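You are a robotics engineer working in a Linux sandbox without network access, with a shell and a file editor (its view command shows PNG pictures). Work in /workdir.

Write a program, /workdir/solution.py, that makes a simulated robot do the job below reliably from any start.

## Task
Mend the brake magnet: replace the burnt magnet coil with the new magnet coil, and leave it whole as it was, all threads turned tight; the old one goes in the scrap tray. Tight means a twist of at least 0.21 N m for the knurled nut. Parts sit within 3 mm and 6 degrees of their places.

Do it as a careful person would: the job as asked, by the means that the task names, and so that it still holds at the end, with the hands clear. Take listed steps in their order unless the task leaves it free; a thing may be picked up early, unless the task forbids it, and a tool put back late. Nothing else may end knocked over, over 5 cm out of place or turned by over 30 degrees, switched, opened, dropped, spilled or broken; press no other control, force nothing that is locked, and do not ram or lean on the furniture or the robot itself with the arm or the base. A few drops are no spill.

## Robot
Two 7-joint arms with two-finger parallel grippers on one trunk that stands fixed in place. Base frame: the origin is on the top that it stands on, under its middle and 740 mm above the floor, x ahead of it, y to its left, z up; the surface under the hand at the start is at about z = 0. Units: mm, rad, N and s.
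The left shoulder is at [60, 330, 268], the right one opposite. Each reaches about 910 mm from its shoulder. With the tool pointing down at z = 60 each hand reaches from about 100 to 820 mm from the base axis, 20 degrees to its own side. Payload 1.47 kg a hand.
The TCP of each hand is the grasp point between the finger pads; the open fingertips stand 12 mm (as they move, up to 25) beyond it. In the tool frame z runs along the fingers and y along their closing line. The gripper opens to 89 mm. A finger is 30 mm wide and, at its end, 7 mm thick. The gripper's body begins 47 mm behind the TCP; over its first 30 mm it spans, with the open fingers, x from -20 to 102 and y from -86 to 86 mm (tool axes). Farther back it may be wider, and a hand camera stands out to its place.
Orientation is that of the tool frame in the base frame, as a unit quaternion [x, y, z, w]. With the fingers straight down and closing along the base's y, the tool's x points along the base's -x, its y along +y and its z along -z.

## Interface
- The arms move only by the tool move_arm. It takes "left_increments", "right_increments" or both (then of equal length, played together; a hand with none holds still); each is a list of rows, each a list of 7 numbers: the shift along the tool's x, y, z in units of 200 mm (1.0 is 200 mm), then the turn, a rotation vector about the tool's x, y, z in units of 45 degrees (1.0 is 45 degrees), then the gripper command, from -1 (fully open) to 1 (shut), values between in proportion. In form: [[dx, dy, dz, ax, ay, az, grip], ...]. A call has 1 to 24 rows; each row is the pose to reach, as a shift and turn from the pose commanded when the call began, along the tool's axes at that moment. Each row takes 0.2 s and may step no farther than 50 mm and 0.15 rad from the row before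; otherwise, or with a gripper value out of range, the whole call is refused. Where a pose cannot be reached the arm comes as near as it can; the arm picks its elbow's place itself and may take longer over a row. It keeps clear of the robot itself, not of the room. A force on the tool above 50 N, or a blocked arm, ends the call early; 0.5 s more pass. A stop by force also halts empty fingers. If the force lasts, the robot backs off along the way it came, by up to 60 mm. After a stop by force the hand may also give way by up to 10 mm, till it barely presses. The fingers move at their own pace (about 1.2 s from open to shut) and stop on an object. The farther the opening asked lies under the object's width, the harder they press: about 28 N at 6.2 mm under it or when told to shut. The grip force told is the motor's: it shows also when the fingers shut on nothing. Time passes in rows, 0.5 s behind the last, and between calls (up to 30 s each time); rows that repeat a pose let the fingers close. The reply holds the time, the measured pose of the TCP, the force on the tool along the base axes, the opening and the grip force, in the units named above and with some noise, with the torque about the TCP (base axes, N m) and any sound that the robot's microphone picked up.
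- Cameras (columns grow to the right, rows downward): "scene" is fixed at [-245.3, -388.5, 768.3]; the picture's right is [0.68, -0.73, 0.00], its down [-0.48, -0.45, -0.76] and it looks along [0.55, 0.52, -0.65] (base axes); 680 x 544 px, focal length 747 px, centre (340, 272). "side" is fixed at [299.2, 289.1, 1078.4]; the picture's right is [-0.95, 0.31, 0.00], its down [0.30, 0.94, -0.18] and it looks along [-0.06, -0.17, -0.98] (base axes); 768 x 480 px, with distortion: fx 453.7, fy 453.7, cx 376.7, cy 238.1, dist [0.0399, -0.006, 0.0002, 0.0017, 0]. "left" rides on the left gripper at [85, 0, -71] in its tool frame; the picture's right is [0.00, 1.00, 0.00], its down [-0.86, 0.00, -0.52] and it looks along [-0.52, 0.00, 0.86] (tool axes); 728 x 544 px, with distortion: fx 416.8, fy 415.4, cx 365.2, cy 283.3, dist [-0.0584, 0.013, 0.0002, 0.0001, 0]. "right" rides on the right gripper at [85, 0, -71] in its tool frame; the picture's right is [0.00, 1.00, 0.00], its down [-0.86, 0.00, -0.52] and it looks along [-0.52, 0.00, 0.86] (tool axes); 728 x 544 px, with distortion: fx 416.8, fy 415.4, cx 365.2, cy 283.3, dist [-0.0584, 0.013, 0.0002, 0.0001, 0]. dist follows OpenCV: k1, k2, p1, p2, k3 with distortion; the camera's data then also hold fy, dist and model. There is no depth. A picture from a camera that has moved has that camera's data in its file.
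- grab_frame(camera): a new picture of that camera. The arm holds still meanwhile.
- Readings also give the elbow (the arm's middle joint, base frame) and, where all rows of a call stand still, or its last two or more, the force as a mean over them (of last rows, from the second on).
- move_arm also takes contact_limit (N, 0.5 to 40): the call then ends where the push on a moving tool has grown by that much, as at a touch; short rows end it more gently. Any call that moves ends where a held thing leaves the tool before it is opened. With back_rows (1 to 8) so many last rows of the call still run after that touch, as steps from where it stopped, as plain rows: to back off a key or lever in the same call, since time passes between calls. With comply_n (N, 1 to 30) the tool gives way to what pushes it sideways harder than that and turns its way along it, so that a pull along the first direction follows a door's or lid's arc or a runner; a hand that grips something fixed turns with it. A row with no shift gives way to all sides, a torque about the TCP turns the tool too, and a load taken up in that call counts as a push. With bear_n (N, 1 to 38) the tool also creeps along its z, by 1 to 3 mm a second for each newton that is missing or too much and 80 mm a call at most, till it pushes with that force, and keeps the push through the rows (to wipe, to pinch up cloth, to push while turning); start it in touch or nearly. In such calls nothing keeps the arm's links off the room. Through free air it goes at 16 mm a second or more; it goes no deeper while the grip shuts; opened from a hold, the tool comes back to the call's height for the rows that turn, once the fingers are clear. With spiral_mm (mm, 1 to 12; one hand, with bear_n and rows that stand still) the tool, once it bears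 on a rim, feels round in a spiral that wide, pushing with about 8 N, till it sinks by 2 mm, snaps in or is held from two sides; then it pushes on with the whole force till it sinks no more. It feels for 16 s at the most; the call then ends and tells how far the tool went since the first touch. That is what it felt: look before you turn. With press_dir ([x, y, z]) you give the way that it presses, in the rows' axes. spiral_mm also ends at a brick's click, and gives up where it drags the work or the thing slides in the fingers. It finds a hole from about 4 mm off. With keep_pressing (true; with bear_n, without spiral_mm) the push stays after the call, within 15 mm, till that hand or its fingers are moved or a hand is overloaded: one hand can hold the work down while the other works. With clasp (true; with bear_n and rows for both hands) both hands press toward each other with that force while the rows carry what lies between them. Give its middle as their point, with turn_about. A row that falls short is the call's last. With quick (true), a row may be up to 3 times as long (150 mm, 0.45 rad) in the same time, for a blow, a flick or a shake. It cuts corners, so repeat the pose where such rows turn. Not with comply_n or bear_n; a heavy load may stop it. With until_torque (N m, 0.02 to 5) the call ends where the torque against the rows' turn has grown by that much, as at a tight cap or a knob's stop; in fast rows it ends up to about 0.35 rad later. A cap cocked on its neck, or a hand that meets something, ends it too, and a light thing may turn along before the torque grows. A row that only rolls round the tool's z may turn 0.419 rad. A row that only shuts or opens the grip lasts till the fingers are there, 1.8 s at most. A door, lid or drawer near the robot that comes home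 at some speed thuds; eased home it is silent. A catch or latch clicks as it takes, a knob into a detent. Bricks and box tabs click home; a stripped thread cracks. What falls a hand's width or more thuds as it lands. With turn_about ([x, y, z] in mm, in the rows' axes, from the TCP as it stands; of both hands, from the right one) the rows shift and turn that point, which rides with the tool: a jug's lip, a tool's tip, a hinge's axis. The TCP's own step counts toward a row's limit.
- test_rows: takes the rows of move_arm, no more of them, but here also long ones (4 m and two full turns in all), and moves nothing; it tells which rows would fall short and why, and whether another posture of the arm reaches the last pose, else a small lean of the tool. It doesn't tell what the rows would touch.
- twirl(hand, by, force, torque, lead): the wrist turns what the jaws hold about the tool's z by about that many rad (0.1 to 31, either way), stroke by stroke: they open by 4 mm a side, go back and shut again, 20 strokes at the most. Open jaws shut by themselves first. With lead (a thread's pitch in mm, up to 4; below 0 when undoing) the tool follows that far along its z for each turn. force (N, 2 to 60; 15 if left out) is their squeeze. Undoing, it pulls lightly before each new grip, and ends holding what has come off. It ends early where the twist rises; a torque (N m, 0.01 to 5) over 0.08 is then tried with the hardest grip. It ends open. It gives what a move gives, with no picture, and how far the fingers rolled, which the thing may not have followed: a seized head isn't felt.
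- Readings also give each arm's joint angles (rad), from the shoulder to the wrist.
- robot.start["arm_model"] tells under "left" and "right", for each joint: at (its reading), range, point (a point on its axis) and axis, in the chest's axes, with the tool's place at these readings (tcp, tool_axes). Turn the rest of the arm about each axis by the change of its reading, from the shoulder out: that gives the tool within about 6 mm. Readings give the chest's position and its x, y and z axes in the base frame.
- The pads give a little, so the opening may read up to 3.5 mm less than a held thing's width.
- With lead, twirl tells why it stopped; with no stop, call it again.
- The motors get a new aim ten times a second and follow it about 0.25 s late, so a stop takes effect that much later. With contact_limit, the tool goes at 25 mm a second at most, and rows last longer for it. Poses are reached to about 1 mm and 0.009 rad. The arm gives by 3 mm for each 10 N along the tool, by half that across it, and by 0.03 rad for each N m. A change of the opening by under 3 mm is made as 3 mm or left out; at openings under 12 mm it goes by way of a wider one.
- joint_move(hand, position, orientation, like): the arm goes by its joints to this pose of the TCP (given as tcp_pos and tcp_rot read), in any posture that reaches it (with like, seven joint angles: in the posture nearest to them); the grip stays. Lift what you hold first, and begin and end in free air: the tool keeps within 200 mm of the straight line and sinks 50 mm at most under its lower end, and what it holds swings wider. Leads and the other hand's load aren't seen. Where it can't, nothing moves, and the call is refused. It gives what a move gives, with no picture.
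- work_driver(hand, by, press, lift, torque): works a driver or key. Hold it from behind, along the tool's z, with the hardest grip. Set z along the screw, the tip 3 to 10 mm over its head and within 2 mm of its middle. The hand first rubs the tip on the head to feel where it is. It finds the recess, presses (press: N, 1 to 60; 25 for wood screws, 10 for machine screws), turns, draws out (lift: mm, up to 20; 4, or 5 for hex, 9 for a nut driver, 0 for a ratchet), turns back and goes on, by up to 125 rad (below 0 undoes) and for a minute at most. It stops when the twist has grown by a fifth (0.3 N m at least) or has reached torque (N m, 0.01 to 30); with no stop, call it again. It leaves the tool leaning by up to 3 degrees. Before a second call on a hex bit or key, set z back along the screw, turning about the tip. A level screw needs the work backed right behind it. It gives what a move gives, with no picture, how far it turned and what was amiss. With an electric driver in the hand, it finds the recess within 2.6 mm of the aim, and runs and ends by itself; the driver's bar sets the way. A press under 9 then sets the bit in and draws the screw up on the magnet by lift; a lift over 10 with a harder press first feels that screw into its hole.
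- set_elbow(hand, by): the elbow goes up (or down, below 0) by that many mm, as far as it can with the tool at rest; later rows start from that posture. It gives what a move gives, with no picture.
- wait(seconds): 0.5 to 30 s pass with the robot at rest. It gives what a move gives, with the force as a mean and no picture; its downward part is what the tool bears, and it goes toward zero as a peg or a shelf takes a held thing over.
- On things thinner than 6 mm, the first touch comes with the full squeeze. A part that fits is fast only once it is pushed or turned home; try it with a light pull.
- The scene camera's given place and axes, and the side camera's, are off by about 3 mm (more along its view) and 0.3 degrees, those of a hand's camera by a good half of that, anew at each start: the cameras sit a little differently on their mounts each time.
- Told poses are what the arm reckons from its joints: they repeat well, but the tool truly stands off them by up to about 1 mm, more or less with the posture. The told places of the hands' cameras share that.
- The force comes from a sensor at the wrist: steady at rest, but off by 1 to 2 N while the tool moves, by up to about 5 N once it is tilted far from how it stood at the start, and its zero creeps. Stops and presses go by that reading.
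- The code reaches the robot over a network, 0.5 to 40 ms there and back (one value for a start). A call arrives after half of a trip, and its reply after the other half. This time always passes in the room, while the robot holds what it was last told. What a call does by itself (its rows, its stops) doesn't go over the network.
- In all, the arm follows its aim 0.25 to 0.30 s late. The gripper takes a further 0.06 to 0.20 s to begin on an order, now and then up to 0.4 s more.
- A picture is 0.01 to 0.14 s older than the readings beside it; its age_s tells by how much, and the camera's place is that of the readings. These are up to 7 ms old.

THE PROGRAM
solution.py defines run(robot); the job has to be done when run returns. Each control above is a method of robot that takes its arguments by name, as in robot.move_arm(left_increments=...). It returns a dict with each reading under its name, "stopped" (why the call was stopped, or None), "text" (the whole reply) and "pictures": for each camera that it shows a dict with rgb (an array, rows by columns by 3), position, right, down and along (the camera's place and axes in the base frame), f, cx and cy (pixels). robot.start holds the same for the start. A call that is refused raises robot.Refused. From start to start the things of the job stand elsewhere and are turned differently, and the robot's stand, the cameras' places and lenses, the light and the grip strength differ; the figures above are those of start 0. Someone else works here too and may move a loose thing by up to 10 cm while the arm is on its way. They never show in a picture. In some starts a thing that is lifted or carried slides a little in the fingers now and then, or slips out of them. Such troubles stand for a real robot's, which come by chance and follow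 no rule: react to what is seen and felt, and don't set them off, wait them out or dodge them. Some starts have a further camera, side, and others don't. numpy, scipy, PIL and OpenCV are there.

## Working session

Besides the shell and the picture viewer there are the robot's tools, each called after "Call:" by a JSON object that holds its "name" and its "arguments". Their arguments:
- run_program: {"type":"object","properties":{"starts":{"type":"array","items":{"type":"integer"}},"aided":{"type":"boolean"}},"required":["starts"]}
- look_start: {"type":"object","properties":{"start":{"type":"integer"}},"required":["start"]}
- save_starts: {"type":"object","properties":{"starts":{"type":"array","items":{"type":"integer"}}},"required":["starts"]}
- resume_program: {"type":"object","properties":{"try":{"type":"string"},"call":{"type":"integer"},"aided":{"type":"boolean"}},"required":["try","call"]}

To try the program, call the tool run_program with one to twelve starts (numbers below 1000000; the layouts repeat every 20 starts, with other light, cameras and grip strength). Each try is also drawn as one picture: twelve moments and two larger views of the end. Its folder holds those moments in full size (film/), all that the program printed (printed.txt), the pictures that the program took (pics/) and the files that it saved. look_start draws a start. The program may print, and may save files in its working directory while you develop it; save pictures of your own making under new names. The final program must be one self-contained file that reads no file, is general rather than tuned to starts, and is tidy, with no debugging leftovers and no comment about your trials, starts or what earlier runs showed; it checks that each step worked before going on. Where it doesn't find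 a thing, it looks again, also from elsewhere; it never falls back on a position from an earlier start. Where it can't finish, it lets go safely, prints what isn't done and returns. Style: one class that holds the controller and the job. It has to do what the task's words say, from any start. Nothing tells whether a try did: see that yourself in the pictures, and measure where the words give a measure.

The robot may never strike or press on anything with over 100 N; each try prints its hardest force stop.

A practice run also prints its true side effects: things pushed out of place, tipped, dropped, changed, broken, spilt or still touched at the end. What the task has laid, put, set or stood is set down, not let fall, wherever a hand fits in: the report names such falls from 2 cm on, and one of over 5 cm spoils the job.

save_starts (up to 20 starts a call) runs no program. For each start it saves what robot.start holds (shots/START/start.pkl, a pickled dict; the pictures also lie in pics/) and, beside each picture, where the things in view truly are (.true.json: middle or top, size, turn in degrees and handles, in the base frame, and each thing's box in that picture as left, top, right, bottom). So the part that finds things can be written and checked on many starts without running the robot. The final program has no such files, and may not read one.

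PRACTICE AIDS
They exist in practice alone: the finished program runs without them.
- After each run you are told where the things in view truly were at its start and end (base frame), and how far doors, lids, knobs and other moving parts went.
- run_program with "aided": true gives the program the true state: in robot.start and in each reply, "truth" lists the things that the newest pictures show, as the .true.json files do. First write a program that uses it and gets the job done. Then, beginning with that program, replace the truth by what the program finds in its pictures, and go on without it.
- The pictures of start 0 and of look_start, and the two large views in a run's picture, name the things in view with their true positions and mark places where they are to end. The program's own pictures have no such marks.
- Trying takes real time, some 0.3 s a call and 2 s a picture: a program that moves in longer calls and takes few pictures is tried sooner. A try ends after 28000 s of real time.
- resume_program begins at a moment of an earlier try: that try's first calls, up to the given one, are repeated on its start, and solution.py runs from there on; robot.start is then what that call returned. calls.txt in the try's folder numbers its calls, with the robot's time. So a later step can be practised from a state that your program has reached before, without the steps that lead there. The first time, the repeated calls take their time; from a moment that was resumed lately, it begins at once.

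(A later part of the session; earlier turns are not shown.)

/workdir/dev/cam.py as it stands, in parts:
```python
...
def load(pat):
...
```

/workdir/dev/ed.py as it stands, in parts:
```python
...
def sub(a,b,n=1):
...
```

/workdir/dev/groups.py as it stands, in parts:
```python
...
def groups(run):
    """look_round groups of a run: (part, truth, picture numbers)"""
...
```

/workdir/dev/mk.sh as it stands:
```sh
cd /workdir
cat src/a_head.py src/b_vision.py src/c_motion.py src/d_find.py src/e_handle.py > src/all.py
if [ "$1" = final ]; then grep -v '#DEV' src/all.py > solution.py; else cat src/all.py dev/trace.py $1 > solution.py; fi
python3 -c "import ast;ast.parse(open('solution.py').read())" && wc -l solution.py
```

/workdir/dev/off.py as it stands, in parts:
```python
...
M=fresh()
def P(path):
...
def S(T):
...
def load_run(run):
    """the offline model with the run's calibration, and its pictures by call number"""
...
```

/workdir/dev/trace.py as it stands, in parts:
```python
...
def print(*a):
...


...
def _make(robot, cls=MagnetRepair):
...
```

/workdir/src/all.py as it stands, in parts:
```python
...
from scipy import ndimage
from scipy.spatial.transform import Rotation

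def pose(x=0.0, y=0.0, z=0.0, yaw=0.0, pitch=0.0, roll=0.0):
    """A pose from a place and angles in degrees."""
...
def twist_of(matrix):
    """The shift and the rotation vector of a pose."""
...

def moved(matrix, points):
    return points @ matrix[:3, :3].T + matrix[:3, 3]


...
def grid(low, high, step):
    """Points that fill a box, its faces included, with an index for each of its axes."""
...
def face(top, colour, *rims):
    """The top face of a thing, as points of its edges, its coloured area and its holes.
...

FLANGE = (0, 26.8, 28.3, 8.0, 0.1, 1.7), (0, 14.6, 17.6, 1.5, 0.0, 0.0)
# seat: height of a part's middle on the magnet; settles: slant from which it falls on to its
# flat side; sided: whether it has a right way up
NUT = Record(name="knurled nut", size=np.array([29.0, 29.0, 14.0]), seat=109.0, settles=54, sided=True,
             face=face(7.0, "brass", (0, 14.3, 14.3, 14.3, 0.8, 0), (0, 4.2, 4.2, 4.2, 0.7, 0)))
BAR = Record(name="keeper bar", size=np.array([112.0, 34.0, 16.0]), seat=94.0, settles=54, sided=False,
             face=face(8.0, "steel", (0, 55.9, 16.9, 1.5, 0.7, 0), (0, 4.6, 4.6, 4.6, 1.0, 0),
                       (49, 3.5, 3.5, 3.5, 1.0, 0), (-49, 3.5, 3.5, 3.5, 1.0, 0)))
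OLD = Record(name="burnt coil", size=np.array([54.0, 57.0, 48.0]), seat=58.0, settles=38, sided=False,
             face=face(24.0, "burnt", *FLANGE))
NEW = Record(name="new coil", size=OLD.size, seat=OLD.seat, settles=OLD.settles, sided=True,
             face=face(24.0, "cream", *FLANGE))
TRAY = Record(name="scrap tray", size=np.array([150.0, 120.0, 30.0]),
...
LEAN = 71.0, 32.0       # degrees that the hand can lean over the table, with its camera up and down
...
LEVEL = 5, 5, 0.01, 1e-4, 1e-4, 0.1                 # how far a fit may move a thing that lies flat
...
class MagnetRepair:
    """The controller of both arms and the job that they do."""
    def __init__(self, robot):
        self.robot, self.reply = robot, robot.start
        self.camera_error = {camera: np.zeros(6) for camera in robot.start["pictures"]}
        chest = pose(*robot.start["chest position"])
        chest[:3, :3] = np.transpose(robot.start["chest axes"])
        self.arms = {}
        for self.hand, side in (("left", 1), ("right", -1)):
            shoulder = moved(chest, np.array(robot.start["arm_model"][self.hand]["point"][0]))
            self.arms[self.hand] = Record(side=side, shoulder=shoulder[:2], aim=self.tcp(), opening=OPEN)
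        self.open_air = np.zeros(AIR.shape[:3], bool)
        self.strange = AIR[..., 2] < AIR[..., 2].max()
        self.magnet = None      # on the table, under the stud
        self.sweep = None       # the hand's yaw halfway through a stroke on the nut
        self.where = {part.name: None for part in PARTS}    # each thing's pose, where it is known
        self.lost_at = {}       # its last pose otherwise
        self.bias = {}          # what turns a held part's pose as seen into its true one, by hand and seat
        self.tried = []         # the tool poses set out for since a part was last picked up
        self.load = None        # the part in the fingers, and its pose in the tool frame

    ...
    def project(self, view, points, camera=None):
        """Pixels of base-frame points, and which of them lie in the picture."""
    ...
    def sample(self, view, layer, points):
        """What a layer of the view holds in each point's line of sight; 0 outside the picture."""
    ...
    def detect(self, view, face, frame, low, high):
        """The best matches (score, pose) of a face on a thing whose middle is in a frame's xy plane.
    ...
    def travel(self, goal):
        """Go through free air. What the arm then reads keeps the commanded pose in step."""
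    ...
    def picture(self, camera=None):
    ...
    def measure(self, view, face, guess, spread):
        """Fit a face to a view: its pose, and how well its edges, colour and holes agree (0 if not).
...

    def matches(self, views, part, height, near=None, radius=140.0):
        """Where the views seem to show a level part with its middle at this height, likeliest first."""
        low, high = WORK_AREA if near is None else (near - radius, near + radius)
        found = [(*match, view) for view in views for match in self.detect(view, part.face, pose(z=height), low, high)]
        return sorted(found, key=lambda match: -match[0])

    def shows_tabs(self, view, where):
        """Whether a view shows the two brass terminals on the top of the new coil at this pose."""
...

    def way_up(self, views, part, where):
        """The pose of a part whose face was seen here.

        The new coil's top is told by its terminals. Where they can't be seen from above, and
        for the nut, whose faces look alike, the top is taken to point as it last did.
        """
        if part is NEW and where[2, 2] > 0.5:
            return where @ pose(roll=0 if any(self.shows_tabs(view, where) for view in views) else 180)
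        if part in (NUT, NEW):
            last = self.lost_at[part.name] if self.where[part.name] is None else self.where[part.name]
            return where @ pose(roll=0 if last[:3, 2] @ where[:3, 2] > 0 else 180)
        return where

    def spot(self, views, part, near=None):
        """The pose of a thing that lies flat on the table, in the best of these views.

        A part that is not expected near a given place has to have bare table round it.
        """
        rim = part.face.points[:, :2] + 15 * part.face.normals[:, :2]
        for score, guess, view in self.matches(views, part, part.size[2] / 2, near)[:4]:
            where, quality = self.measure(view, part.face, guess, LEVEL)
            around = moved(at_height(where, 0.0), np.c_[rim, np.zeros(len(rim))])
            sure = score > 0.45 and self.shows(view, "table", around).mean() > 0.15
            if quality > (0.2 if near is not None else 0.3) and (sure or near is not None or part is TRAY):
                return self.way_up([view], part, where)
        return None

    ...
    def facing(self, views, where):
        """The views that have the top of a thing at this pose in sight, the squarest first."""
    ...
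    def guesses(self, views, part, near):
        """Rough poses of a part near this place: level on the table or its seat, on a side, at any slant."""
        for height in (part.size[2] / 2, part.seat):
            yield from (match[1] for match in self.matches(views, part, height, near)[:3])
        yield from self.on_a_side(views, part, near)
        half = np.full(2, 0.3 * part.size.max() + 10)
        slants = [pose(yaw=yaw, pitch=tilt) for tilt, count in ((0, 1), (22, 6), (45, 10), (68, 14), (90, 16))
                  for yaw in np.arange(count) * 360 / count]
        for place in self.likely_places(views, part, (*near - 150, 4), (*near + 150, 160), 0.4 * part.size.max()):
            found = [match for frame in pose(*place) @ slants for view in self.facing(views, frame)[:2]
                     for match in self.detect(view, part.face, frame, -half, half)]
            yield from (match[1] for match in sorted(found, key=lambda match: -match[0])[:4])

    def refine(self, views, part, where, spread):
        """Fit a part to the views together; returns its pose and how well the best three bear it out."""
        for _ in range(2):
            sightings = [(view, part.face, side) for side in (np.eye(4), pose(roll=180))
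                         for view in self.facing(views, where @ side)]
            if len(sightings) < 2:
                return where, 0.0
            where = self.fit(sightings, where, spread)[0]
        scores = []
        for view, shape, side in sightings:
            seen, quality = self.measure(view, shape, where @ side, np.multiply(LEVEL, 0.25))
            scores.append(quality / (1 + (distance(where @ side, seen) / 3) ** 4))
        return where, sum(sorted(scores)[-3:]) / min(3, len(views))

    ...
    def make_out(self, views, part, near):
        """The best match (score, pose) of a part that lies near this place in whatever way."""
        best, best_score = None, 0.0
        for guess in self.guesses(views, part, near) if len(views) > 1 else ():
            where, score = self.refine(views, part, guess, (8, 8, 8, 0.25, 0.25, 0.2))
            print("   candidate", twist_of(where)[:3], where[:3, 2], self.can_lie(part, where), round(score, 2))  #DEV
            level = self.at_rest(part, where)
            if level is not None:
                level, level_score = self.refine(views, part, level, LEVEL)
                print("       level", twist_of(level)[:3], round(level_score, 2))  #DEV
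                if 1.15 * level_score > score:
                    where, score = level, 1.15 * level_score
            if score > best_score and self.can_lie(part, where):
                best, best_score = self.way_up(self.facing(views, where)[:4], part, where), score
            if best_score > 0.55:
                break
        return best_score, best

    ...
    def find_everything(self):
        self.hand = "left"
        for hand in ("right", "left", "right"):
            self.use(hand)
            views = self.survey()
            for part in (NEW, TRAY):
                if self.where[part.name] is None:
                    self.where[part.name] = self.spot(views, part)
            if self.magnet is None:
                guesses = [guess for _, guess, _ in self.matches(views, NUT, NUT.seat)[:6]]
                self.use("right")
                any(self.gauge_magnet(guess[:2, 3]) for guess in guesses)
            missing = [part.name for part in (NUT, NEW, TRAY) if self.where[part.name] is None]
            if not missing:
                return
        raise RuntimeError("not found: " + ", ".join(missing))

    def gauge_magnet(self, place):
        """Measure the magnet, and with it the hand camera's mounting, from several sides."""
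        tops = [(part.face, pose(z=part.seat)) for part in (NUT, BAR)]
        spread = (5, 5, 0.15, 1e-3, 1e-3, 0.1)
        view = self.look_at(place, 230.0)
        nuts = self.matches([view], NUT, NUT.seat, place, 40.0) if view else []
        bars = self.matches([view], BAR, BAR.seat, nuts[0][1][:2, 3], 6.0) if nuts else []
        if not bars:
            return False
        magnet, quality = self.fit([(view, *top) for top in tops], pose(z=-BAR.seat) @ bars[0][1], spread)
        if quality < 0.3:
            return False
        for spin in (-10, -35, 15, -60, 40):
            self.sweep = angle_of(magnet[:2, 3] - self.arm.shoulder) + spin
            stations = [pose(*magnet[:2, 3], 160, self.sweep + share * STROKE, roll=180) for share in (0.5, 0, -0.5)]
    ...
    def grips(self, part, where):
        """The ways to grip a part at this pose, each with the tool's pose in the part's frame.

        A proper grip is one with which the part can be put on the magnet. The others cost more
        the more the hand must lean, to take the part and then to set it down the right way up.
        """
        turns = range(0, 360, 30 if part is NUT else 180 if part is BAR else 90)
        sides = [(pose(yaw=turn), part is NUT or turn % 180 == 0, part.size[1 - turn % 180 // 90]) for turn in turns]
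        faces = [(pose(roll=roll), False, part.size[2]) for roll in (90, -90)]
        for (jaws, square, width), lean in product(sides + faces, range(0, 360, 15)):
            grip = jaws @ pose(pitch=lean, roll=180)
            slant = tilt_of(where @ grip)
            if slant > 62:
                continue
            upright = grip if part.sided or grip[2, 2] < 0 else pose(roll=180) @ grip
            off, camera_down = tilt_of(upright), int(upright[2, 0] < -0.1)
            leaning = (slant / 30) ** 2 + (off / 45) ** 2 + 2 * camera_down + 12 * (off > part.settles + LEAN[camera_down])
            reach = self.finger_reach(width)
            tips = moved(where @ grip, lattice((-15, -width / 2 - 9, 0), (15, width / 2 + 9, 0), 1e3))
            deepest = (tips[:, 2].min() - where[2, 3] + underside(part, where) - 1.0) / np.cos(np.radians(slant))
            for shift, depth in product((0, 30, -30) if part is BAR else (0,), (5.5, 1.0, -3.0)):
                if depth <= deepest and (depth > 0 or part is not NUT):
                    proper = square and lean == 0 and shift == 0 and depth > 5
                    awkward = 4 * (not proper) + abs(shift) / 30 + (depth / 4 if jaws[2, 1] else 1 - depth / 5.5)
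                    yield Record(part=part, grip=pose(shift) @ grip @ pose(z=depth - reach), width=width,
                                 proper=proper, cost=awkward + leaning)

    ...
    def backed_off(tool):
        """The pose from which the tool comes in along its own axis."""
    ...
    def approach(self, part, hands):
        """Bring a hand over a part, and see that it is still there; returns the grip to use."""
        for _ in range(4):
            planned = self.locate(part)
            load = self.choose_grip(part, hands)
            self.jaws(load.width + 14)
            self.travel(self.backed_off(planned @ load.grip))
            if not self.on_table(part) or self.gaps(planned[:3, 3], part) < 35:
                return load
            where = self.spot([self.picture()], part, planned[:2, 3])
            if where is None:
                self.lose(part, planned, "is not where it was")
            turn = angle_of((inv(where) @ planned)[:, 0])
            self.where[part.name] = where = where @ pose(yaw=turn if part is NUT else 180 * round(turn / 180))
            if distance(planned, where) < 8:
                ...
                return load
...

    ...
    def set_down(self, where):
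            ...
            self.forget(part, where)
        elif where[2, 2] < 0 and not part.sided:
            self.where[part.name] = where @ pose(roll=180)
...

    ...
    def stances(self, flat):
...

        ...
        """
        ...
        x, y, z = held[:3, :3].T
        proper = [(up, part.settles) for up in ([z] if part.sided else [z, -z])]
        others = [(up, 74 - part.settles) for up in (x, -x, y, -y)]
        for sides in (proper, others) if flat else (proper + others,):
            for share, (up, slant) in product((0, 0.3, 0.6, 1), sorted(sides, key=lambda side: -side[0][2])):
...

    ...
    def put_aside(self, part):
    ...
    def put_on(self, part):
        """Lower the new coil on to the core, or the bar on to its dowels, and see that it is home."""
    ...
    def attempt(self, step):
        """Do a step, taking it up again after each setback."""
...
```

View /workdir/view/m2.png

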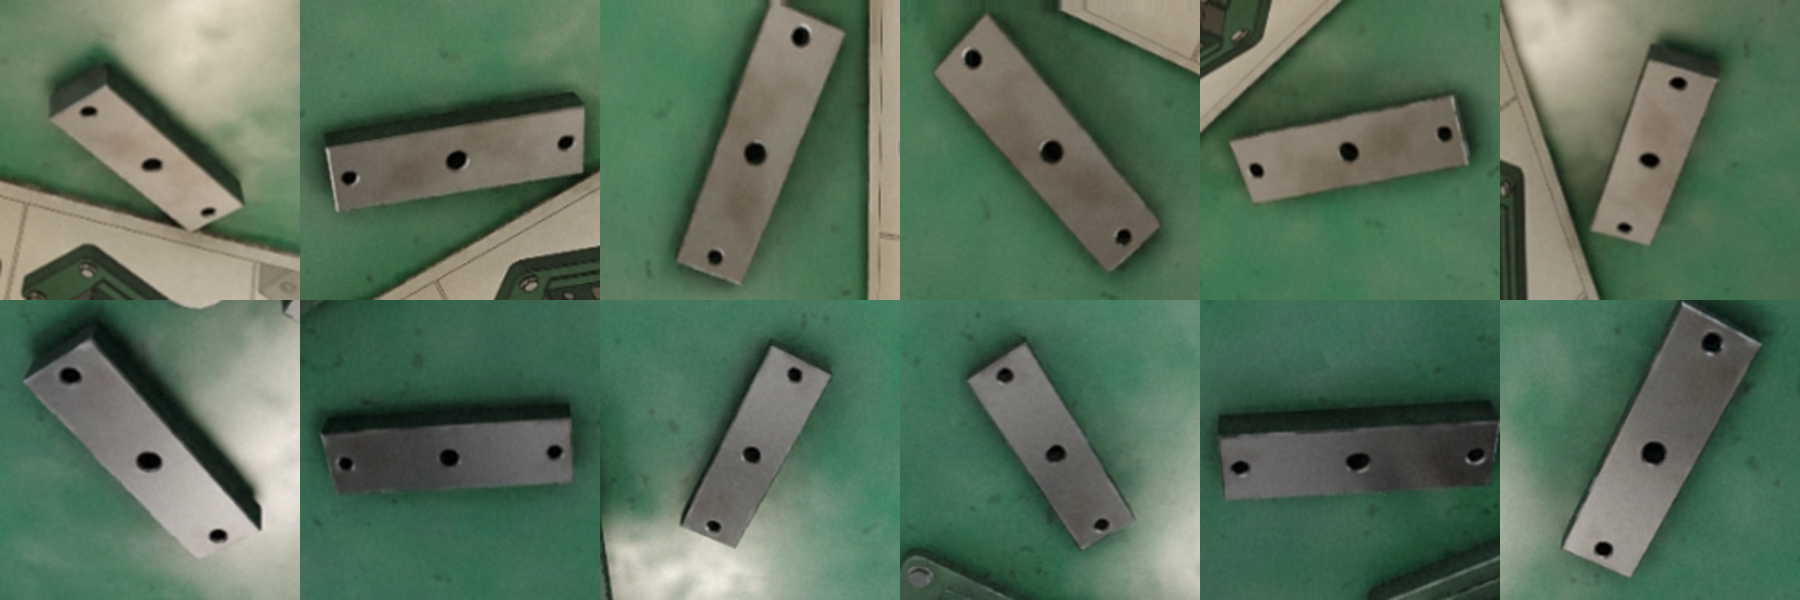

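```bash
cd /workdir; cat > dev/t_side.py <<'E'
exec(open('/workdir/dev/groups.py').read())
idx=load_run('034_start45'); M.open_air[:]=True
views=[P(idx[n][0]) for n in (466,469,472,475,478,481)]
true=pose(355,63,17,-110,roll=90)
print(M.refine(views,BAR,true,(8,8,8,.25,.25,.2)))
FL=face(17.0,'steel',(0,55.9,7.9,1.5,0.7,0))
for v in views:
    m=M.detect(v,FL,pose(z=17),np.array([220,-100]),np.array([500,200]))
    print([(round(s,2),S(w)) for s,w in m])
    for s,w in m[:1]: print('    ',M.measure(v,FL,w,LEVEL)[1],M.last)
    for side in (I,pose(roll=180)):
        if M.facing([v],true@side): print('     face',M.measure(v,BAR.face,true@side,LEVEL)[1],M.last)
E
python3 dev/t_side.py
```

```text
(array([[ -0.34,  -0.01,  -0.94, 356.03],
       [ -0.94,  -0.01,   0.34,  63.26],
       [ -0.01,   1.  ,  -0.  ,  16.87],
       [  0.  ,   0.  ,   0.  ,   1.  ]]), np.float64(0.3329973450041884))
[(np.float64(0.81), '[356.7   62.91  17.  ] [70.  0.  0.]'), (np.float64(0.79), '[ 502.75 -124.34   17.  ] [165.   0.   0.]'), (np.float64(0.45), '[504.63  31.08  17.  ] [5. 0. 0.]')]
     0.7769329728324905 (np.float64(0.7769329728324905), np.float64(1.0), 1.0)
     face 0.34879115424023155 (np.float64(0.5959858843375427), 1.0, np.float64(0.585233918128655))
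[(np.float64(0.72), '[356.7   62.91  17.  ] [70.  0.  0.]'), (np.float64(0.63), '[ 459.69 -120.6    17.  ] [140.   0.   0.]'), (np.float64(0.45), '[424.11 107.85  17.  ] [90.  0.  0.]')]
     0.7969143037256614 (np.float64(0.7969143037256614), np.float64(1.0), 1.0)
     face 0.3584470099060973 (np.float64(0.5456275837894081), 1.0, np.float64(0.6569444444444444))
[(np.float64(0.62), '[437.22 -40.08  17.  ] [90.  0.  0.]'), (np.float64(0.56), '[437.22  51.68  17.  ] [90.  0.  0.]'), (np.float64(0.55), '[354.82  61.04  17.  ] [70.  0.  0.]')]
     0.2073102738558436 (np.float64(0.2073102738558436), np.float64(1.0), 1.0)
[(np.float64(0.77), '[354.82  61.04  17.  ] [70.  0.  0.]'), (np.float64(0.56), '[485.9  -85.02  17.  ] [90.  0.  0.]'), (np.float64(0.55), '[440.96 -30.72  17.  ] [90.  0.  0.]')]
     0.7484371729685324 (np.float64(0.7484371729685324), np.float64(1.0), 1.0)
     face 0.16294979152679687 (np.float64(0.42083314103956604), 1.0, np.float64(0.3872076023391813))
[(np.float64(0.71), '[354.82  62.91  17.  ] [70.  0.  0.]'), (np.float64(0.65), '[439.09   4.86  17.  ] [90.  0.  0.]'), (np.float64(0.56), '[444.71 124.71  17.  ] [80.  0.  0.]')]
     0.745338759982784 (np.float64(0.745338759982784), np.float64(1.0), 1.0)
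     face 0.21864544877132314 (np.float64(0.5372857444209989), 1.0, np.float64(0.40694444444444444))
[(np.float64(0.8), '[354.82  62.91  17.  ] [70.  0.  0.]'), (np.float64(0.52), '[440.96 107.85  17.  ] [80.  0.  0.]'), (np.float64(0.49), '[435.34 205.22  17.  ] [90.  0.  0.]')]
     0.5742616448917531 (np.float64(0.5742616448917531), np.float64(1.0), 1.0)
```

```bash
cd /workdir; cat > dev/t_stain.py <<'E'
exec(open('/workdir/dev/groups.py').read())
def skin(v,w):
    pts=grid((-54,-15,8),(54,15,8),0.5)[:,:,0]
    px,ins=M.project(v,moved(w,pts))
    return cv2.remap(v.image,px.astype(np.float32),None,cv2.INTER_LINEAR).transpose(1,0,2)*ins.T[...,None]
rows=[]
for run in sys.argv[1:]:
    idx=load_run(run); M.open_air[:]=True
    g=[P(p) for n,(p,w) in idx.items() if 'gauge_magnet' in w][-4:]
    ims=[skin(v,M.magnet@pose(z=94)) for v in g[1:]]
    for gr in groups(run):
        if gr.part is BAR and gr.t and gr.t['tilt'] in (0,180) and gr.t['centre'][2]<9:
            vs=[P(idx[n][0]) for n in gr.nums]
            w,q=M.refine(vs,BAR,pose(*gr.t['centre'],gr.t['yaw']),LEVEL)
            ims+=[skin(v,w) for v in M.facing(vs,w)[:3]]; print(run,gr.t['tilt'],round(q,2)); break
    ims+=[ims[0]*0]*(6-len(ims))
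    out=[]
    for im in ims:
        t=np.log(cv2.GaussianBlur(im,(0,0),3)+6); r=t[...,0]-t[...,2]; r=128+(r-np.median(r))*900
        out.append(np.vstack([np.clip(im[...,::-1]*1.3,0,255),np.clip(np.dstack([r]*3),0,255)]))
    rows.append(np.hstack([np.pad(o,((3,3),(3,3),(0,0))) for o in out]))
cv2.imwrite('/workdir/view/m.png',np.vstack(rows))
E
grep -l 'looking for the keeper bar' runs/0[23]*/trace.txt | tr '\n' ' '; python3 dev/t_stain.py 034_start40 034_start45 034_start47 033_start33 033_start22 033_start24
```

```text
runs/020_start0/trace.txt runs/020_start1/trace.txt runs/020_start10/trace.txt runs/020_start11/trace.txt runs/020_start12/trace.txt runs/020_start8/trace.txt runs/025_start10/trace.txt runs/026_start14/trace.txt runs/026_start15/trace.txt runs/026_start16/trace.txt runs/027_start15/trace.txt runs/027_start2/trace.txt runs/033_start33/trace.txt runs/034_start40/trace.txt runs/034_start45/trace.txt runs/034_start47/trace.txt 034_start40 180 0.59
034_start45 0 0.84
034_start47 180 0.79
033_start33 180 0.67[ WARN:0@6.943] global loadsave.cpp:1063 imwrite_ Unsupported depth image for selected encoder is fallbacked to CV_8U.
```

View /workdir/view/m.png

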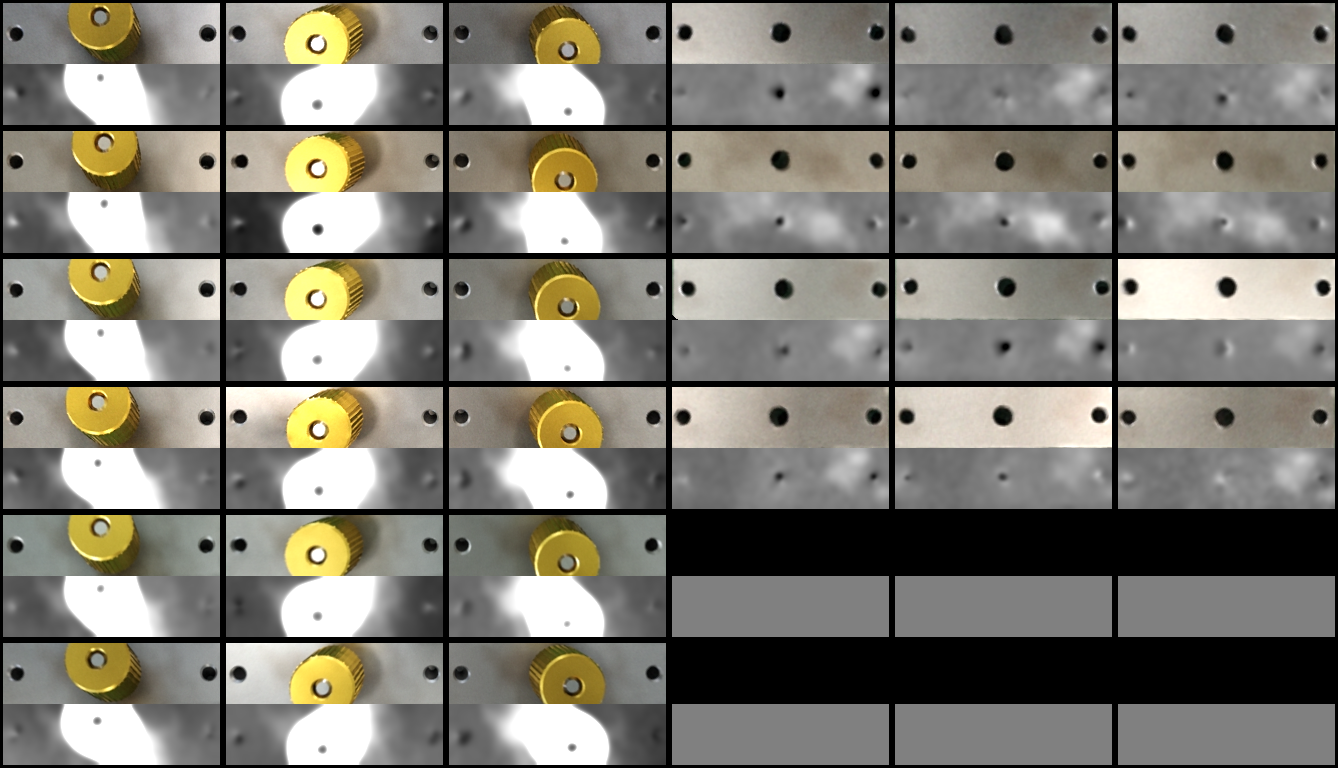

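```bash
cd /workdir; for r in runs/0[123]*/; do [ -f $r/trace.txt ] || continue; n=$(grep -c 'keeper bar slipped' $r/trace.txt); t=$(grep "TRUE {'name': 'keeper bar'" $r/trace.txt | sed "s/.*'centre': \(\[[^]]*\]\).*'tilt': \([0-9]*\).*/\1 \2/" | uniq | tr '\n' ';'); [ "$n" != 0 -o -n "$t" ] && echo "$r slips=$n $t"; done; echo; for r in runs/0[123]*/; do [ -f $r/trace.txt ] || continue;  grep -h 'slipped out' $r/trace.txt; done | sort | uniq -c; ls -d runs/0[23]*/ | wc -l
```

```text
runs/017_start8/ slips=1 [328.0, -90.0, 8.0] 0;
runs/020_start0/ slips=1 [446.0, -30.0, 8.0] 0;
runs/020_start1/ slips=1 [308.0, 119.0, 8.0] 0;
runs/020_start10/ slips=0 [418.0, -300.0, 8.0] 0;
runs/020_start11/ slips=0 [145.0, 50.0, 94.0] 0;
runs/020_start12/ slips=2 [195.0, 149.0, 94.0] 0;[195.0, 150.0, 94.0] 0;
runs/020_start8/ slips=0 [145.0, 50.0, 94.0] 0;
runs/025_start10/ slips=0 [434.0, -327.0, 8.0] 0;
runs/026_start14/ slips=0 [272.0, 108.0, 8.0] 0;
runs/026_start15/ slips=0 [343.0, -123.0, 8.0] 0;
runs/026_start16/ slips=1 [377.0, -24.0, 8.0] 0;
runs/027_start15/ slips=2 [371.0, -38.0, 8.0] 0;[368.0, -39.0, 8.0] 0;
runs/027_start2/ slips=0 [321.0, -135.0, 8.0] 0;
runs/033_start33/ slips=1 [234.0, 197.0, 8.0] 180;
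runs/034_start40/ slips=1 [307.0, 216.0, 17.0] 171;[375.0, 146.0, 8.0] 180;
runs/034_start45/ slips=2 [286.0, 89.0, 8.0] 0;[379.0, 70.0, 8.0] 0;[355.0, 63.0, 17.0] 90;
runs/034_start47/ slips=1 [341.0, 19.0, 8.0] 180;

     17 trying again: the burnt coil slipped out of the fingers
     13 trying again: the keeper bar slipped out of the fingers
      7 trying again: the knurled nut slipped out of the fingers
      5 trying again: the new coil slipped out of the fingers
43
```

```bash
cd /workdir; cat > dev/t_marks.py <<'E'
exec(open('/workdir/dev/groups.py').read())
import os
A=BAR.face.area; from scipy.spatial.distance import cdist
A=A[(cdist(A[:,:2],BAR.face.points[:,:2]).min(1)>2.5)]
def marks(views,where):
    maps=[]
    for v in views:
        red=cv2.GaussianBlur(v.tones@np.float32([1,0,-1]),(0,0),1.5)
        r=M.sample(v,red,moved(where,A))
        r=r-A@np.linalg.lstsq(A,r,rcond=None)[0]
        maps.append(r)
    r=np.median(maps,axis=0); r=np.clip(r,*np.percentile(r,[3,97])); r-=r.mean()
    return r/norm(r)
data={}
for run in sys.argv[1:]:
    idx=load_run(run); M.open_air[:]=True
    L=open(f'/workdir/runs/{run}/trace.txt').read().split('\n')
    k=[i for i,l in enumerate(L) if l.startswith('   home keeper bar')]
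    d=data[run]=NS(ref=None,tests=[])
    if k:
        n=int(L[k[-1]-1].split()[0][1:]) if ' pic ' in L[k[-1]-1] else int(L[k[-1]-2].split()[0][1:])
        v=P(idx[n][0]); d.ref=marks([v],M.measure(v,BAR.face,M.magnet@pose(z=94),LEVEL)[0])
    for gr in groups(run):
        if gr.part is BAR and gr.t and gr.t['tilt'] in (0,180) and gr.t['centre'][2]<9:
            vs=[P(idx[n][0]) for n in gr.nums]
            w,q=M.refine(vs,BAR,pose(*gr.t['centre'],gr.t['yaw']),LEVEL)
            vs=M.facing(vs,w)[:4]
            if q>0.3: d.tests.append((gr.t['tilt'],[marks(vs,w@pose(yaw=y)) for y in (0,180)],[[marks([v],w@pose(yaw=y)) for y in (0,180)] for v in vs]))
pickle.dump(data,open('/tmp/marks.pkl','wb'))
refs=[(r,d.ref) for r,d in data.items() if d.ref is not None]
for run,d in data.items():
    for tilt,t,single in d.tests:
        print(run,tilt,'own',None if d.ref is None else np.array([x@d.ref for x in t]),'| others',np.array([max(x@ref for x in t) for r,ref in refs]), 'single', None if d.ref is None else np.array([max(x@d.ref for x in s) for s in single]))
print([r for r,_ in refs])
E
python3 dev/t_marks.py 020_start0 020_start1 025_start10 026_start14 026_start15 026_start16 027_start15 027_start2 033_start33 034_start40 034_start45 034_start47 033_start22 033_start24 033_start28
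```

```text
020_start0 0 own [0.94 0.46] | others [ 0.94  0.92  0.91  0.91  0.9   0.92  0.89  0.92 -0.26  0.09  0.02  0.92  0.92  0.9 ] single [0.94 0.93 0.91 0.94]
020_start1 0 own [0.48 0.88] | others [ 0.93  0.88  0.94  0.89  0.86  0.92  0.86  0.89 -0.25  0.04 -0.01  0.88  0.9   0.86] single [0.9  0.87 0.7  0.88]
025_start10 0 own [0.91 0.29] | others [ 0.93  0.89  0.91  0.89  0.89  0.9   0.88  0.89 -0.27  0.07  0.01  0.9   0.9   0.88] single [0.86 0.89 0.85 0.92]
026_start14 0 own [0.51 0.89] | others [ 0.94  0.9   0.89  0.89  0.92  0.89  0.91  0.89 -0.33  0.1   0.02  0.93  0.91  0.89] single [0.89 0.84]
026_start14 0 own [0.48 0.9 ] | others [ 0.94  0.91  0.91  0.9   0.9   0.91  0.89  0.9  -0.3   0.08  0.02  0.92  0.91  0.88] single [0.89 0.91 0.89 0.87]
026_start15 0 own [0.52 0.9 ] | others [ 0.93  0.91  0.92  0.9   0.9   0.91  0.9   0.9  -0.28  0.11  0.04  0.92  0.91  0.89] single [0.9  0.86 0.91 0.9 ]
026_start16 0 own [0.37 0.92] | others [ 0.94  0.91  0.92  0.91  0.89  0.92  0.88  0.9  -0.26  0.06  0.01  0.9   0.91  0.88] single [0.85 0.89 0.91 0.9 ]
026_start16 0 own [0.34 0.91] | others [ 0.93  0.89  0.92  0.89  0.89  0.91  0.88  0.88 -0.26  0.08  0.03  0.89  0.9   0.87] single [0.9  0.89 0.89 0.89]
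027_start15 0 own [0.53 0.89] | others [ 0.94  0.93  0.91  0.91  0.9   0.92  0.89  0.91 -0.26  0.09  0.03  0.92  0.93  0.9 ] single [0.88 0.89 0.89 0.87]
027_start15 0 own [0.53 0.89] | others [ 0.94  0.93  0.91  0.92  0.9   0.92  0.89  0.91 -0.25  0.1   0.03  0.92  0.93  0.91] single [0.9  0.87 0.89 0.88]
027_start2 0 own [0.49 0.93] | others [ 0.94  0.94  0.89  0.92  0.91  0.91  0.91  0.93 -0.26  0.09  0.02  0.94  0.94  0.92] single [0.93 0.92 0.91 0.9 ]
033_start33 180 own [0.83 0.06] | others [-0.13 -0.04 -0.13 -0.1  -0.12 -0.08 -0.13 -0.11  0.83  0.75  0.81 -0.1  -0.06 -0.07] single [0.71 0.81 0.78 0.77]
034_start40 180 own [-0.14  0.56] | others [-0.25 -0.19 -0.17 -0.2  -0.29 -0.15 -0.3  -0.21  0.89  0.56  0.7  -0.27 -0.17 -0.24] single [0.7  0.47 0.52 0.41]
034_start45 0 own None | others [ 0.94  0.92  0.92  0.91  0.89  0.93  0.88  0.91 -0.25  0.07  0.    0.9   0.92  0.89] single None
034_start45 0 own None | others [ 0.94  0.93  0.9   0.91  0.91  0.91  0.91  0.91 -0.26  0.09  0.02  0.93  0.93  0.92] single None
034_start47 180 own [0.09 0.72] | others [-0.24 -0.18 -0.19 -0.19 -0.26 -0.18 -0.26 -0.2   0.89  0.59  0.72 -0.25 -0.17 -0.22] single [0.57 0.71 0.74 0.62]
['020_start0', '020_start1', '025_start10', '026_start14', '026_start15', '026_start16', '027_start15', '027_start2', '033_start33', '034_start40', '034_start47', '033_start22', '033_start24', '033_start28']
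```

```bash
cd /workdir; cat dev/ed.py; cat > /tmp/p1.py <<'E'
import sys; sys.path.insert(0,'/workdir/dev')
from ed import sub
sub('''def moved(matrix, points):''','''def settles(part, axis):
    """The slant in degrees from which a part surely falls back to stand along this axis."""
    return 0.84 * np.degrees(np.arctan(np.delete(part.size, axis).min() / part.size[axis]))


def moved(matrix, points):''')
sub('''FLANGE = (0, 26.8''','''def plain_face(top, colour, half_x, half_y):
    """A face without holes. What lies round it takes their place, and has to look unlike it."""
    plain = face(top, colour, (0, half_x, half_y, 1.5, 0.7, 0))
    plain.holes = plain.points + 3 * plain.normals
    return plain


FLANGE = (0, 26.8''')
sub('''# seat: height of a part's middle on the magnet; settles: slant from which it falls on to its
# flat side; sided: whether it has a right way up
NUT = Record(name="knurled nut", size=np.array([29.0, 29.0, 14.0]), seat=109.0, settles=54, sided=True,''',
'''# seat: height of a part's middle on the magnet; flanks: its flat sides, each with its pose on it
NUT = Record(name="knurled nut", size=np.array([29.0, 29.0, 14.0]), seat=109.0, flanks=[],''')
sub('''seat=94.0, settles=54, sided=False,
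''','''seat=94.0,
             flanks=[(plain_face(17.0, "steel", 55.9, 7.9), pose(roll=90)),
                     (plain_face(56.0, "steel", 7.9, 16.9), pose(pitch=90))],
''')
sub('''seat=58.0, settles=38, sided=False,
             face=face(24.0, "burnt", *FLANGE))
NEW = Record(name="new coil", size=OLD.size, seat=OLD.seat, settles=OLD.settles, sided=True,
             face=face(24.0, "cream", *FLANGE))''','''seat=58.0, flanks=[],
             face=face(24.0, "burnt", *FLANGE))
NEW = Record(name="new coil", size=OLD.size, seat=OLD.seat, flanks=[], face=face(24.0, "cream", *FLANGE))''')
sub('''        self.sweep = None ''','''        self.stains = None      # the pattern on the top of the bar
        self.sweep = None ''')
sub('''    def matches(self, views, part, height, near=None, radius=140.0):
        """Where the views seem to show a level part with its middle at this height, likeliest first."""''',
'''    def matches(self, views, face, height, near=None, radius=140.0):
        """Where the views seem to show a level face, on a thing with its middle at this height."""''')
sub('''self.detect(view, part.face, pose(z=height), low, high)]''','''self.detect(view, face, pose(z=height), low, high)]''')
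sub('''self.matches(views, part, part.size[2] / 2, near)[:4]''','''self.matches(views, part.face, part.size[2] / 2, near)[:4]''')
sub('''self.matches(views, NUT, NUT.seat)''','''self.matches(views, NUT.face, NUT.seat)''')
sub('''self.matches([view], NUT, NUT.seat''','''self.matches([view], NUT.face, NUT.seat''')
sub('''self.matches([view], BAR, BAR.seat''','''self.matches([view], BAR.face, BAR.seat''')
sub('''    def way_up(self, views, part, where):
        """The pose of a part whose face was seen here.

        The new coil's top is told by its terminals. Where they can't be seen from above, and
        for the nut, whose faces look alike, the top is taken to point as it last did.
        """
        if part is NEW and where[2, 2] > 0.5:
            return where @ pose(roll=0 if any(self.shows_tabs(view, where) for view in views) else 180)
        if part in (NUT, NEW):
''','''    def stains_on(self, views, where):
        """The pattern of brown on the top of the bar at this pose, as a unit vector."""
        points = BAR.face.area[KDTree(BAR.face.points).query(BAR.face.area)[0] > 2.5]
        brown = np.array([self.sample(view, cv2.GaussianBlur(view.tones @ (1, 0, -1), (0, 0), 1.5),
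                                      moved(where, points)) for view in views]).T
        brown = np.median(brown - points @ np.linalg.lstsq(points, brown, rcond=None)[0], axis=1)
        brown = np.clip(brown, *np.percentile(brown, (3, 97)))
        return (brown - brown.mean()) / (norm(brown - brown.mean()) + 1e-9)

    def way_up(self, views, part, where):
        """The pose of a part whose face was seen here.

        The bar's top is told by its stains, and the new coil's by its terminals. Where those can't
        be seen, and for the nut, whose faces look alike, the top is taken to point as it last did.
        """
        def likeness(option):
            seen_in = self.facing(views, option)[:4]
            return self.stains_on(seen_in, option) @ self.stains if seen_in else 0.35

        if part is BAR and self.stains is not None:
            options = [where @ pose(yaw=yaw, roll=roll) for yaw, roll in product((0, 180), repeat=2)]
            print("   likeness", np.array([likeness(option) for option in options]))  #DEV
            return max(options, key=likeness)
        if part is NEW and where[2, 2] > 0.5:
            upright = any(self.shows_tabs(view, where) for view in self.facing(views, where)[:4])
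            return where @ pose(roll=0 if upright else 180)
        if part in (NUT, NEW):
''')
sub('''from scipy.spatial.transform''','''from scipy.spatial import KDTree
from scipy.spatial.transform''')
sub('''self.way_up(self.facing(views, where)[:4], part, where), score''','''self.way_up(views, part, where), score''')
sub('''            yield from (match[1] for match in self.matches(views, part, height, near)[:3])
''','''            yield from (match[1] for match in self.matches(views, part.face, height, near)[:3])
        for shape, mount in part.flanks:
            yield from (match[1] @ inv(mount) for match in self.matches(views, shape, shape.top, near)[:3])
''')
sub('''        for _ in range(2):
            sightings = [(view, part.face, side) for side in (np.eye(4), pose(roll=180))
                         for view in self.facing(views, where @ side)]
''','''        sides = [(shape, mount @ pose(roll=roll))
                 for shape, mount in [(part.face, np.eye(4))] + part.flanks for roll in (0, 180)]
        for _ in range(2):
            sightings = [(view, shape, side) for shape, side in sides for view in self.facing(views, where @ side)]
''')
sub('''upright = grip if part.sided or grip[2, 2] < 0''','''upright = grip if part is not OLD or grip[2, 2] < 0''')
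sub('''off > part.settles + LEAN''','''off > settles(part, 2) + LEAN''')
sub('''where[2, 2] < 0 and not part.sided:''','''where[2, 2] < 0 and part is OLD:''')
sub('''        proper = [(up, part.settles) for up in ([z] if part.sided else [z, -z])]
        others = [(up, 74 - part.settles) for up in (x, -x, y, -y)]
''','''        proper = [(up, settles(part, 2)) for up in ([z, -z] if part is OLD else [z])]
        others = [(sign * up, settles(part, axis)) for axis, up in enumerate((x, y)) for sign in (1, -1)]
''')
sub('''            self.travel(self.backed_off(planned @ load.grip))
''','''            self.travel(self.backed_off(planned @ load.grip))
            if part is BAR and self.stains is None:
                self.stains = self.stains_on([self.picture()], planned)
''')
E
python3 /tmp/p1.py && sh dev/mk.sh && grep -n 'sided\|\.settles' src/[a-e]*.py; cat > dev/t_side.py <<'E'
exec(open('/workdir/dev/groups.py').read())
idx=load_run('020_start0')
L=open(f'/workdir/runs/020_start0/trace.txt').read().split('\n')
k=[i for i,l in enumerate(L) if l.startswith('   home keeper bar')]
n=int(L[k[-1]-1].split()[0][1:]) if ' pic ' in L[k[-1]-1] else int(L[k[-1]-2].split()[0][1:])
ref=M.stains_on([P(idx[n][0])],M.magnet@pose(z=94))
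for run in sys.argv[1:]:
    idx=load_run(run); M.open_air[:]=True; M.stains=ref
    for g in [g for g in groups(run) if g.part is BAR and g.t][:4]:
        views=[P(idx[n][0]) for n in g.nums]
        near=np.array(g.t['centre'][:2])+np.array([25,-20]); M.lost_at[g.part.name]=pose()
        t=time.time(); q,w=M.make_out(views,g.part,near)
        print(run,g.part.name,len(views),g.t['centre'],g.t['yaw'],g.t['tilt'],'=>',None if w is None else S(w),round(q,2),f'{time.time()-t:.1f}s',flush=True)
E
python3 dev/t_side.py 034_start45 034_start40 033_start33 026_start16
```

```text
import glob
def sub(a,b,n=1):
    hit=0
    for f in sorted(glob.glob('/workdir/src/[a-e]_*.py')):
        s=open(f).read()
        if a in s:
            hit+=s.count(a); open(f,'w').write(s.replace(a,b))
    if hit!=n: print('!! hits',hit,'for',a[:70])
1529 solution.py
   candidate [286.54  88.59   7.76] [ 0.   -0.01  1.  ] True 0.84
       level [286.43  88.48   7.99] 0.84
   likeness [0.45 0.35 0.92 0.35]
034_start45 keeper bar 6 [286.0, 89.0, 8.0] -126.0 0 => [286.43  88.48   7.99] [-125.97    0.      0.  ] 0.96 8.8s
   candidate [379.23  68.85   8.57] [-0.01 -0.    1.  ] True 0.83
       level [379.33  68.95   8.01] 0.84
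   likeness [0.48 0.35 0.92 0.35]
034_start45 keeper bar 6 [379.0, 70.0, 8.0] -118.0 0 => [379.33  68.95   8.01] [-117.83    0.      0.  ] 0.97 6.2s
   candidate [447.24 -56.67   5.14] [-0.24  0.06  0.97] False 0.12
       level [447.02 -55.77   8.  ] 0.02
   candidate [493.43 -81.75   1.99] [0.08 0.01 1.  ] False 0.11
       level [493.84 -80.36   8.  ] 0.01
   candidate [519.6  -24.41  10.66] [0.07 0.02 1.  ] True 0.13
       level [521.58 -24.71   8.  ] 0.09
   likeness [ 0.09  0.35 -0.01  0.35]
   candidate [491.96 -29.8   92.16] [-0.14 -0.    0.99] False 0.1
   candidate [350.27  26.43  93.83] [0.04 0.   1.  ] False 0.05
   candidate [ 491.44 -102.23   93.54] [0.05 0.06 1.  ] False 0.04
   candidate [356.03  62.9   17.82] [-0.94  0.34 -0.  ] True 0.69
   likeness [ 0.39 -0.31  0.59 -0.36]
034_start45 keeper bar 6 [355.0, 63.0, 17.0] -110.0 90 => [356.03  62.9   17.82] [-109.91    0.48   90.28] 0.69 32.1s
034_start45 keeper bar 2 [355.0, 63.0, 17.0] -110.0 90 => None 0.0 0.3s
   candidate [312.17 218.42   9.28] [ 0.04 -0.    1.  ] True 0.37
       level [312.9  218.35   8.  ] 0.34
   likeness [0.02 0.35 0.03 0.35]
   candidate [305.5  216.33   9.3 ] [ 0.04 -0.04  1.  ] True 0.21
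       level [305.61 216.24   8.  ] 0.21
   candidate [308.69 213.59   9.64] [ 0.03 -0.01  1.  ] True 0.45
       level [309.35 213.45   8.01] 0.4
   likeness [-0.02  0.35  0.02  0.35]
   candidate [422.91 142.81  94.65] [-0.16 -0.03  0.99] False 0.05
   candidate [464.96  81.93  92.54] [ 0.03 -0.    1.  ] False 0.03
   candidate [268.85 227.81  94.63] [-0.    0.03  1.  ] False 0.09
   candidate [205.85  68.52  17.7 ] [-0.08 -1.   -0.02] True 0.12
   candidate [483.59 139.56  16.46] [-1.   -0.03  0.08] True 0.17
   candidate [493.31 117.69  16.93] [-0.98  0.01  0.19] True 0.12
   candidate [281.19  85.87  54.93] [-0.01 -1.    0.01] True 0.02
   candidate [231.64 154.16  52.65] [-0.03 -1.    0.  ] True 0.15
   candidate [226.91  82.68  55.59] [-0.04 -1.    0.01] True 0.0
   candidate [217.63 101.39  54.16] [-1.   -0.05  0.01] True 0.02
   candidate [307.05 215.38  16.79] [0.1  0.12 0.99] True 0.56
   likeness [-0.15  0.35 -0.25  0.35]
034_start40 keeper bar 6 [307.0, 216.0, 17.0] -128.0 171 => [307.05 215.38  16.79] [  51.78    8.9  -179.74] 0.56 65.6s
   candidate [374.78 145.99   7.7 ] [ 0. -0.  1.] True 0.63
       level [374.87 146.02   7.99] 0.61
   likeness [-0.27  0.35 -0.36  0.35]
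034_start40 keeper bar 6 [375.0, 146.0, 8.0] -117.0 180 => [374.87 146.02   7.99] [  62.63    0.   -180.  ] 0.71 8.1s
   candidate [232.91 198.56   9.46] [ 0.03 -0.02  1.  ] True 0.66
       level [232.78 198.67   8.02] 0.67
   likeness [-0.17  0.35 -0.14  0.35]
033_start33 keeper bar 6 [234.0, 197.0, 8.0] 66.0 180 => [232.78 198.67   8.02] [ 65.94  -0.   180.  ] 0.77 8.8s
   candidate [376.64 -23.95   8.03] [ 0.01 -0.    1.  ] True 0.72
       level [376.71 -23.99   8.  ] 0.73
   likeness [0.43 0.35 0.92 0.35]
026_start16 keeper bar 6 [377.0, -24.0, 8.0] -99.0 0 => [376.71 -23.99   8.  ] [-99.19   0.    -0.  ] 0.84 10.2s
   candidate [376.99 -23.82   8.14] [-0.02  0.    1.  ] True 0.73
       level [376.9  -23.81   8.01] 0.74
   likeness [0.4  0.35 0.92 0.35]
026_start16 keeper bar 6 [377.0, -24.0, 8.0] -99.0 0 => [376.9  -23.81   8.01] [-99.21  -0.     0.  ] 0.85 7.5s
```

```bash
cd /workdir; cat > dev/x_bar.py <<'E'

class _Fake(MagnetRepair):
    """development only: believes for a while that the bar is upside down"""
    fake = False
    def way_up(self, views, part, where):
        w = MagnetRepair.way_up(self, views, part, where)
        return w @ pose(roll=180) if self.fake and part is BAR else w
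    def set_down(self, where):
        r = MagnetRepair.set_down(self, where)
        print('SET', twist_of(where)[:3], where[:3, 2])
        if self.fake and where[2, 2] > 0.5: self.fake = False
        return r

def run(robot):
    m = _make(robot, _Fake)
    try:
        m.attempt(m.find_everything); m.attempt(m.unscrew_nut); m.attempt(lambda: m.put_aside(BAR))
        m.fake = True
        m.attempt(lambda: m.put_on(BAR))
    except RuntimeError as e: print('stopped', e)
    finally:
        print(' magnet', None if m.magnet is None else twist_of(m.magnet), 'cam', m.camera_error['right'] * np.repeat([1, 57.3], 3))
E
sh dev/mk.sh dev/x_bar.py
```

```text
1551 solution.py
```

Call:
{"name": "run_program", "arguments": {"starts": [22,24], "aided": true}}

```text
start 22: the program ran to its end; ended at 1064 s after 588 calls; force stops 1, the hardest at 50 N; side effects: none; picture: runs/035_start22/film.png
truly, at the start (base frame, mm): magnet coil middle [184.0, 199.0, 24.0], turned 171.0 degrees; keeper bar middle [195.0, 50.0, 94.0], turned -90.0 degrees; knurled nut middle [195.0, 50.0, 109.0], turned -90.0 degrees; burnt magnet coil middle [195.0, 50.0, 58.0], turned -90.0 degrees; scrap tray top [200.0, -200.0, 4.0], turned -90.0 degrees; leaflet middle [452.0, 187.0, 133.0], turned -89.0 degrees; scrap tray middle [200.0, -200.0, 15.0], turned -90.0 degrees; brake motor middle [549.0, -320.0, 82.0], turned -82.0 degrees
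truly, at the end (base frame, mm): magnet coil middle [184.0, 199.0, 24.0], turned 171.0 degrees; keeper bar middle [558.0, -203.0, 54.0], turned 8.0 degrees; knurled nut middle [300.0, 20.0, 7.0], turned 40.0 degrees; burnt magnet coil middle [195.0, 50.0, 58.0], turned -90.0 degrees; scrap tray top [200.0, -200.0, 4.0], turned -90.0 degrees; brake motor middle [549.0, -320.0, 82.0], turned -82.0 degrees; hook-up chart middle [846.0, -190.0, 183.0], turned 90.0 degrees; scrap tray middle [200.0, -200.0, 15.0], turned -90.0 degrees; end shield middle [275.0, -430.0, 12.0], turned 4.0 degrees; leaflet middle [453.0, 189.0, 133.0], turned -89.0 degrees
SET [300.  20.   7.] [-0. -0.  1.]
SET [ 380. -130.    8.] [0. 0. 1.]
SET [ 380. -130.   56.] [ 0.  1. -0.]
SET [ 380.   -130.     36.95] [0.27 0.47 0.84]
SET [ 400.   -150.     36.95] [0.27 0.47 0.84]
SET [ 420.   -130.     36.95] [0.27 0.47 0.84]
SET [ 380.   -170.     36.95] [0.27 0.47 0.84]
SET [ 400.   -190.     36.95] [0.27 0.47 0.84]
SET [ 460.   -130.     36.95] [0.54 0.   0.84]
SET [ 460.   -170.     36.95] [ 0.47 -0.27  0.84]
SET [ 400.   -110.     36.95] [0.54 0.   0.84]
SET [ 420.   -210.     36.95] [ 0.47 -0.27  0.84]
SET [ 480.   -150.     36.95] [ 0.47 -0.27  0.84]
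trying again: the keeper bar slipped out of the fingers
trying again: the keeper bar was missed
trying again: the keeper bar was missed
trying again: the keeper bar is not where it was
trying again: the keeper bar was missed
trying again: the hand met something
trying again: the keeper bar was missed
trying again: the arm did not get where it was sent
trying again: the arm did not get where it was sent
trying again: the keeper bar was missed
stopped it went wrong too often

start 24: the program ran to its end; ended at 561 s after 323 calls; force stops 0; side effects: none; picture: runs/035_start24/film.png
truly, at the start (base frame, mm): magnet coil middle [126.0, 145.0, 24.0], turned 163.0 degrees; keeper bar middle [245.0, -100.0, 94.0], turned -90.0 degrees; knurled nut middle [245.0, -100.0, 109.0], turned -90.0 degrees; burnt magnet coil middle [245.0, -100.0, 58.0], turned -90.0 degrees; scrap tray top [250.0, -350.0, 4.0], turned -90.0 degrees; leaflet middle [543.0, -67.0, 133.0], turned -83.0 degrees; scrap tray middle [250.0, -350.0, 15.0], turned -90.0 degrees; brake motor middle [598.0, -470.0, 82.0], turned -82.0 degrees
truly, at the end (base frame, mm): magnet coil middle [123.0, 146.0, 24.0], turned 161.0 degrees; keeper bar middle [245.0, -101.0, 94.0], turned -90.0 degrees; knurled nut middle [361.0, -100.0, 7.0], turned 61.0 degrees; burnt magnet coil middle [245.0, -100.0, 58.0], turned -90.0 degrees; scrap tray top [250.0, -350.0, 4.0], turned -90.0 degrees; scrap tray middle [250.0, -350.0, 15.0], turned -90.0 degrees; leaflet middle [543.0, -67.0, 133.0], turned -83.0 degrees
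SET [ 360. -100.    7.] [-0. -0.  1.]
SET [270. 100.   8.] [0. 0. 1.]
SET [280. 110.  56.] [ 0.87  0.5  -0.  ]
SET [280.   110.    23.42] [0.24 0.14 0.96]
SET [290. 120.  56.] [ 0.  1. -0.]
SET [290.   120.    23.42] [ 0.28 -0.    0.96]
```

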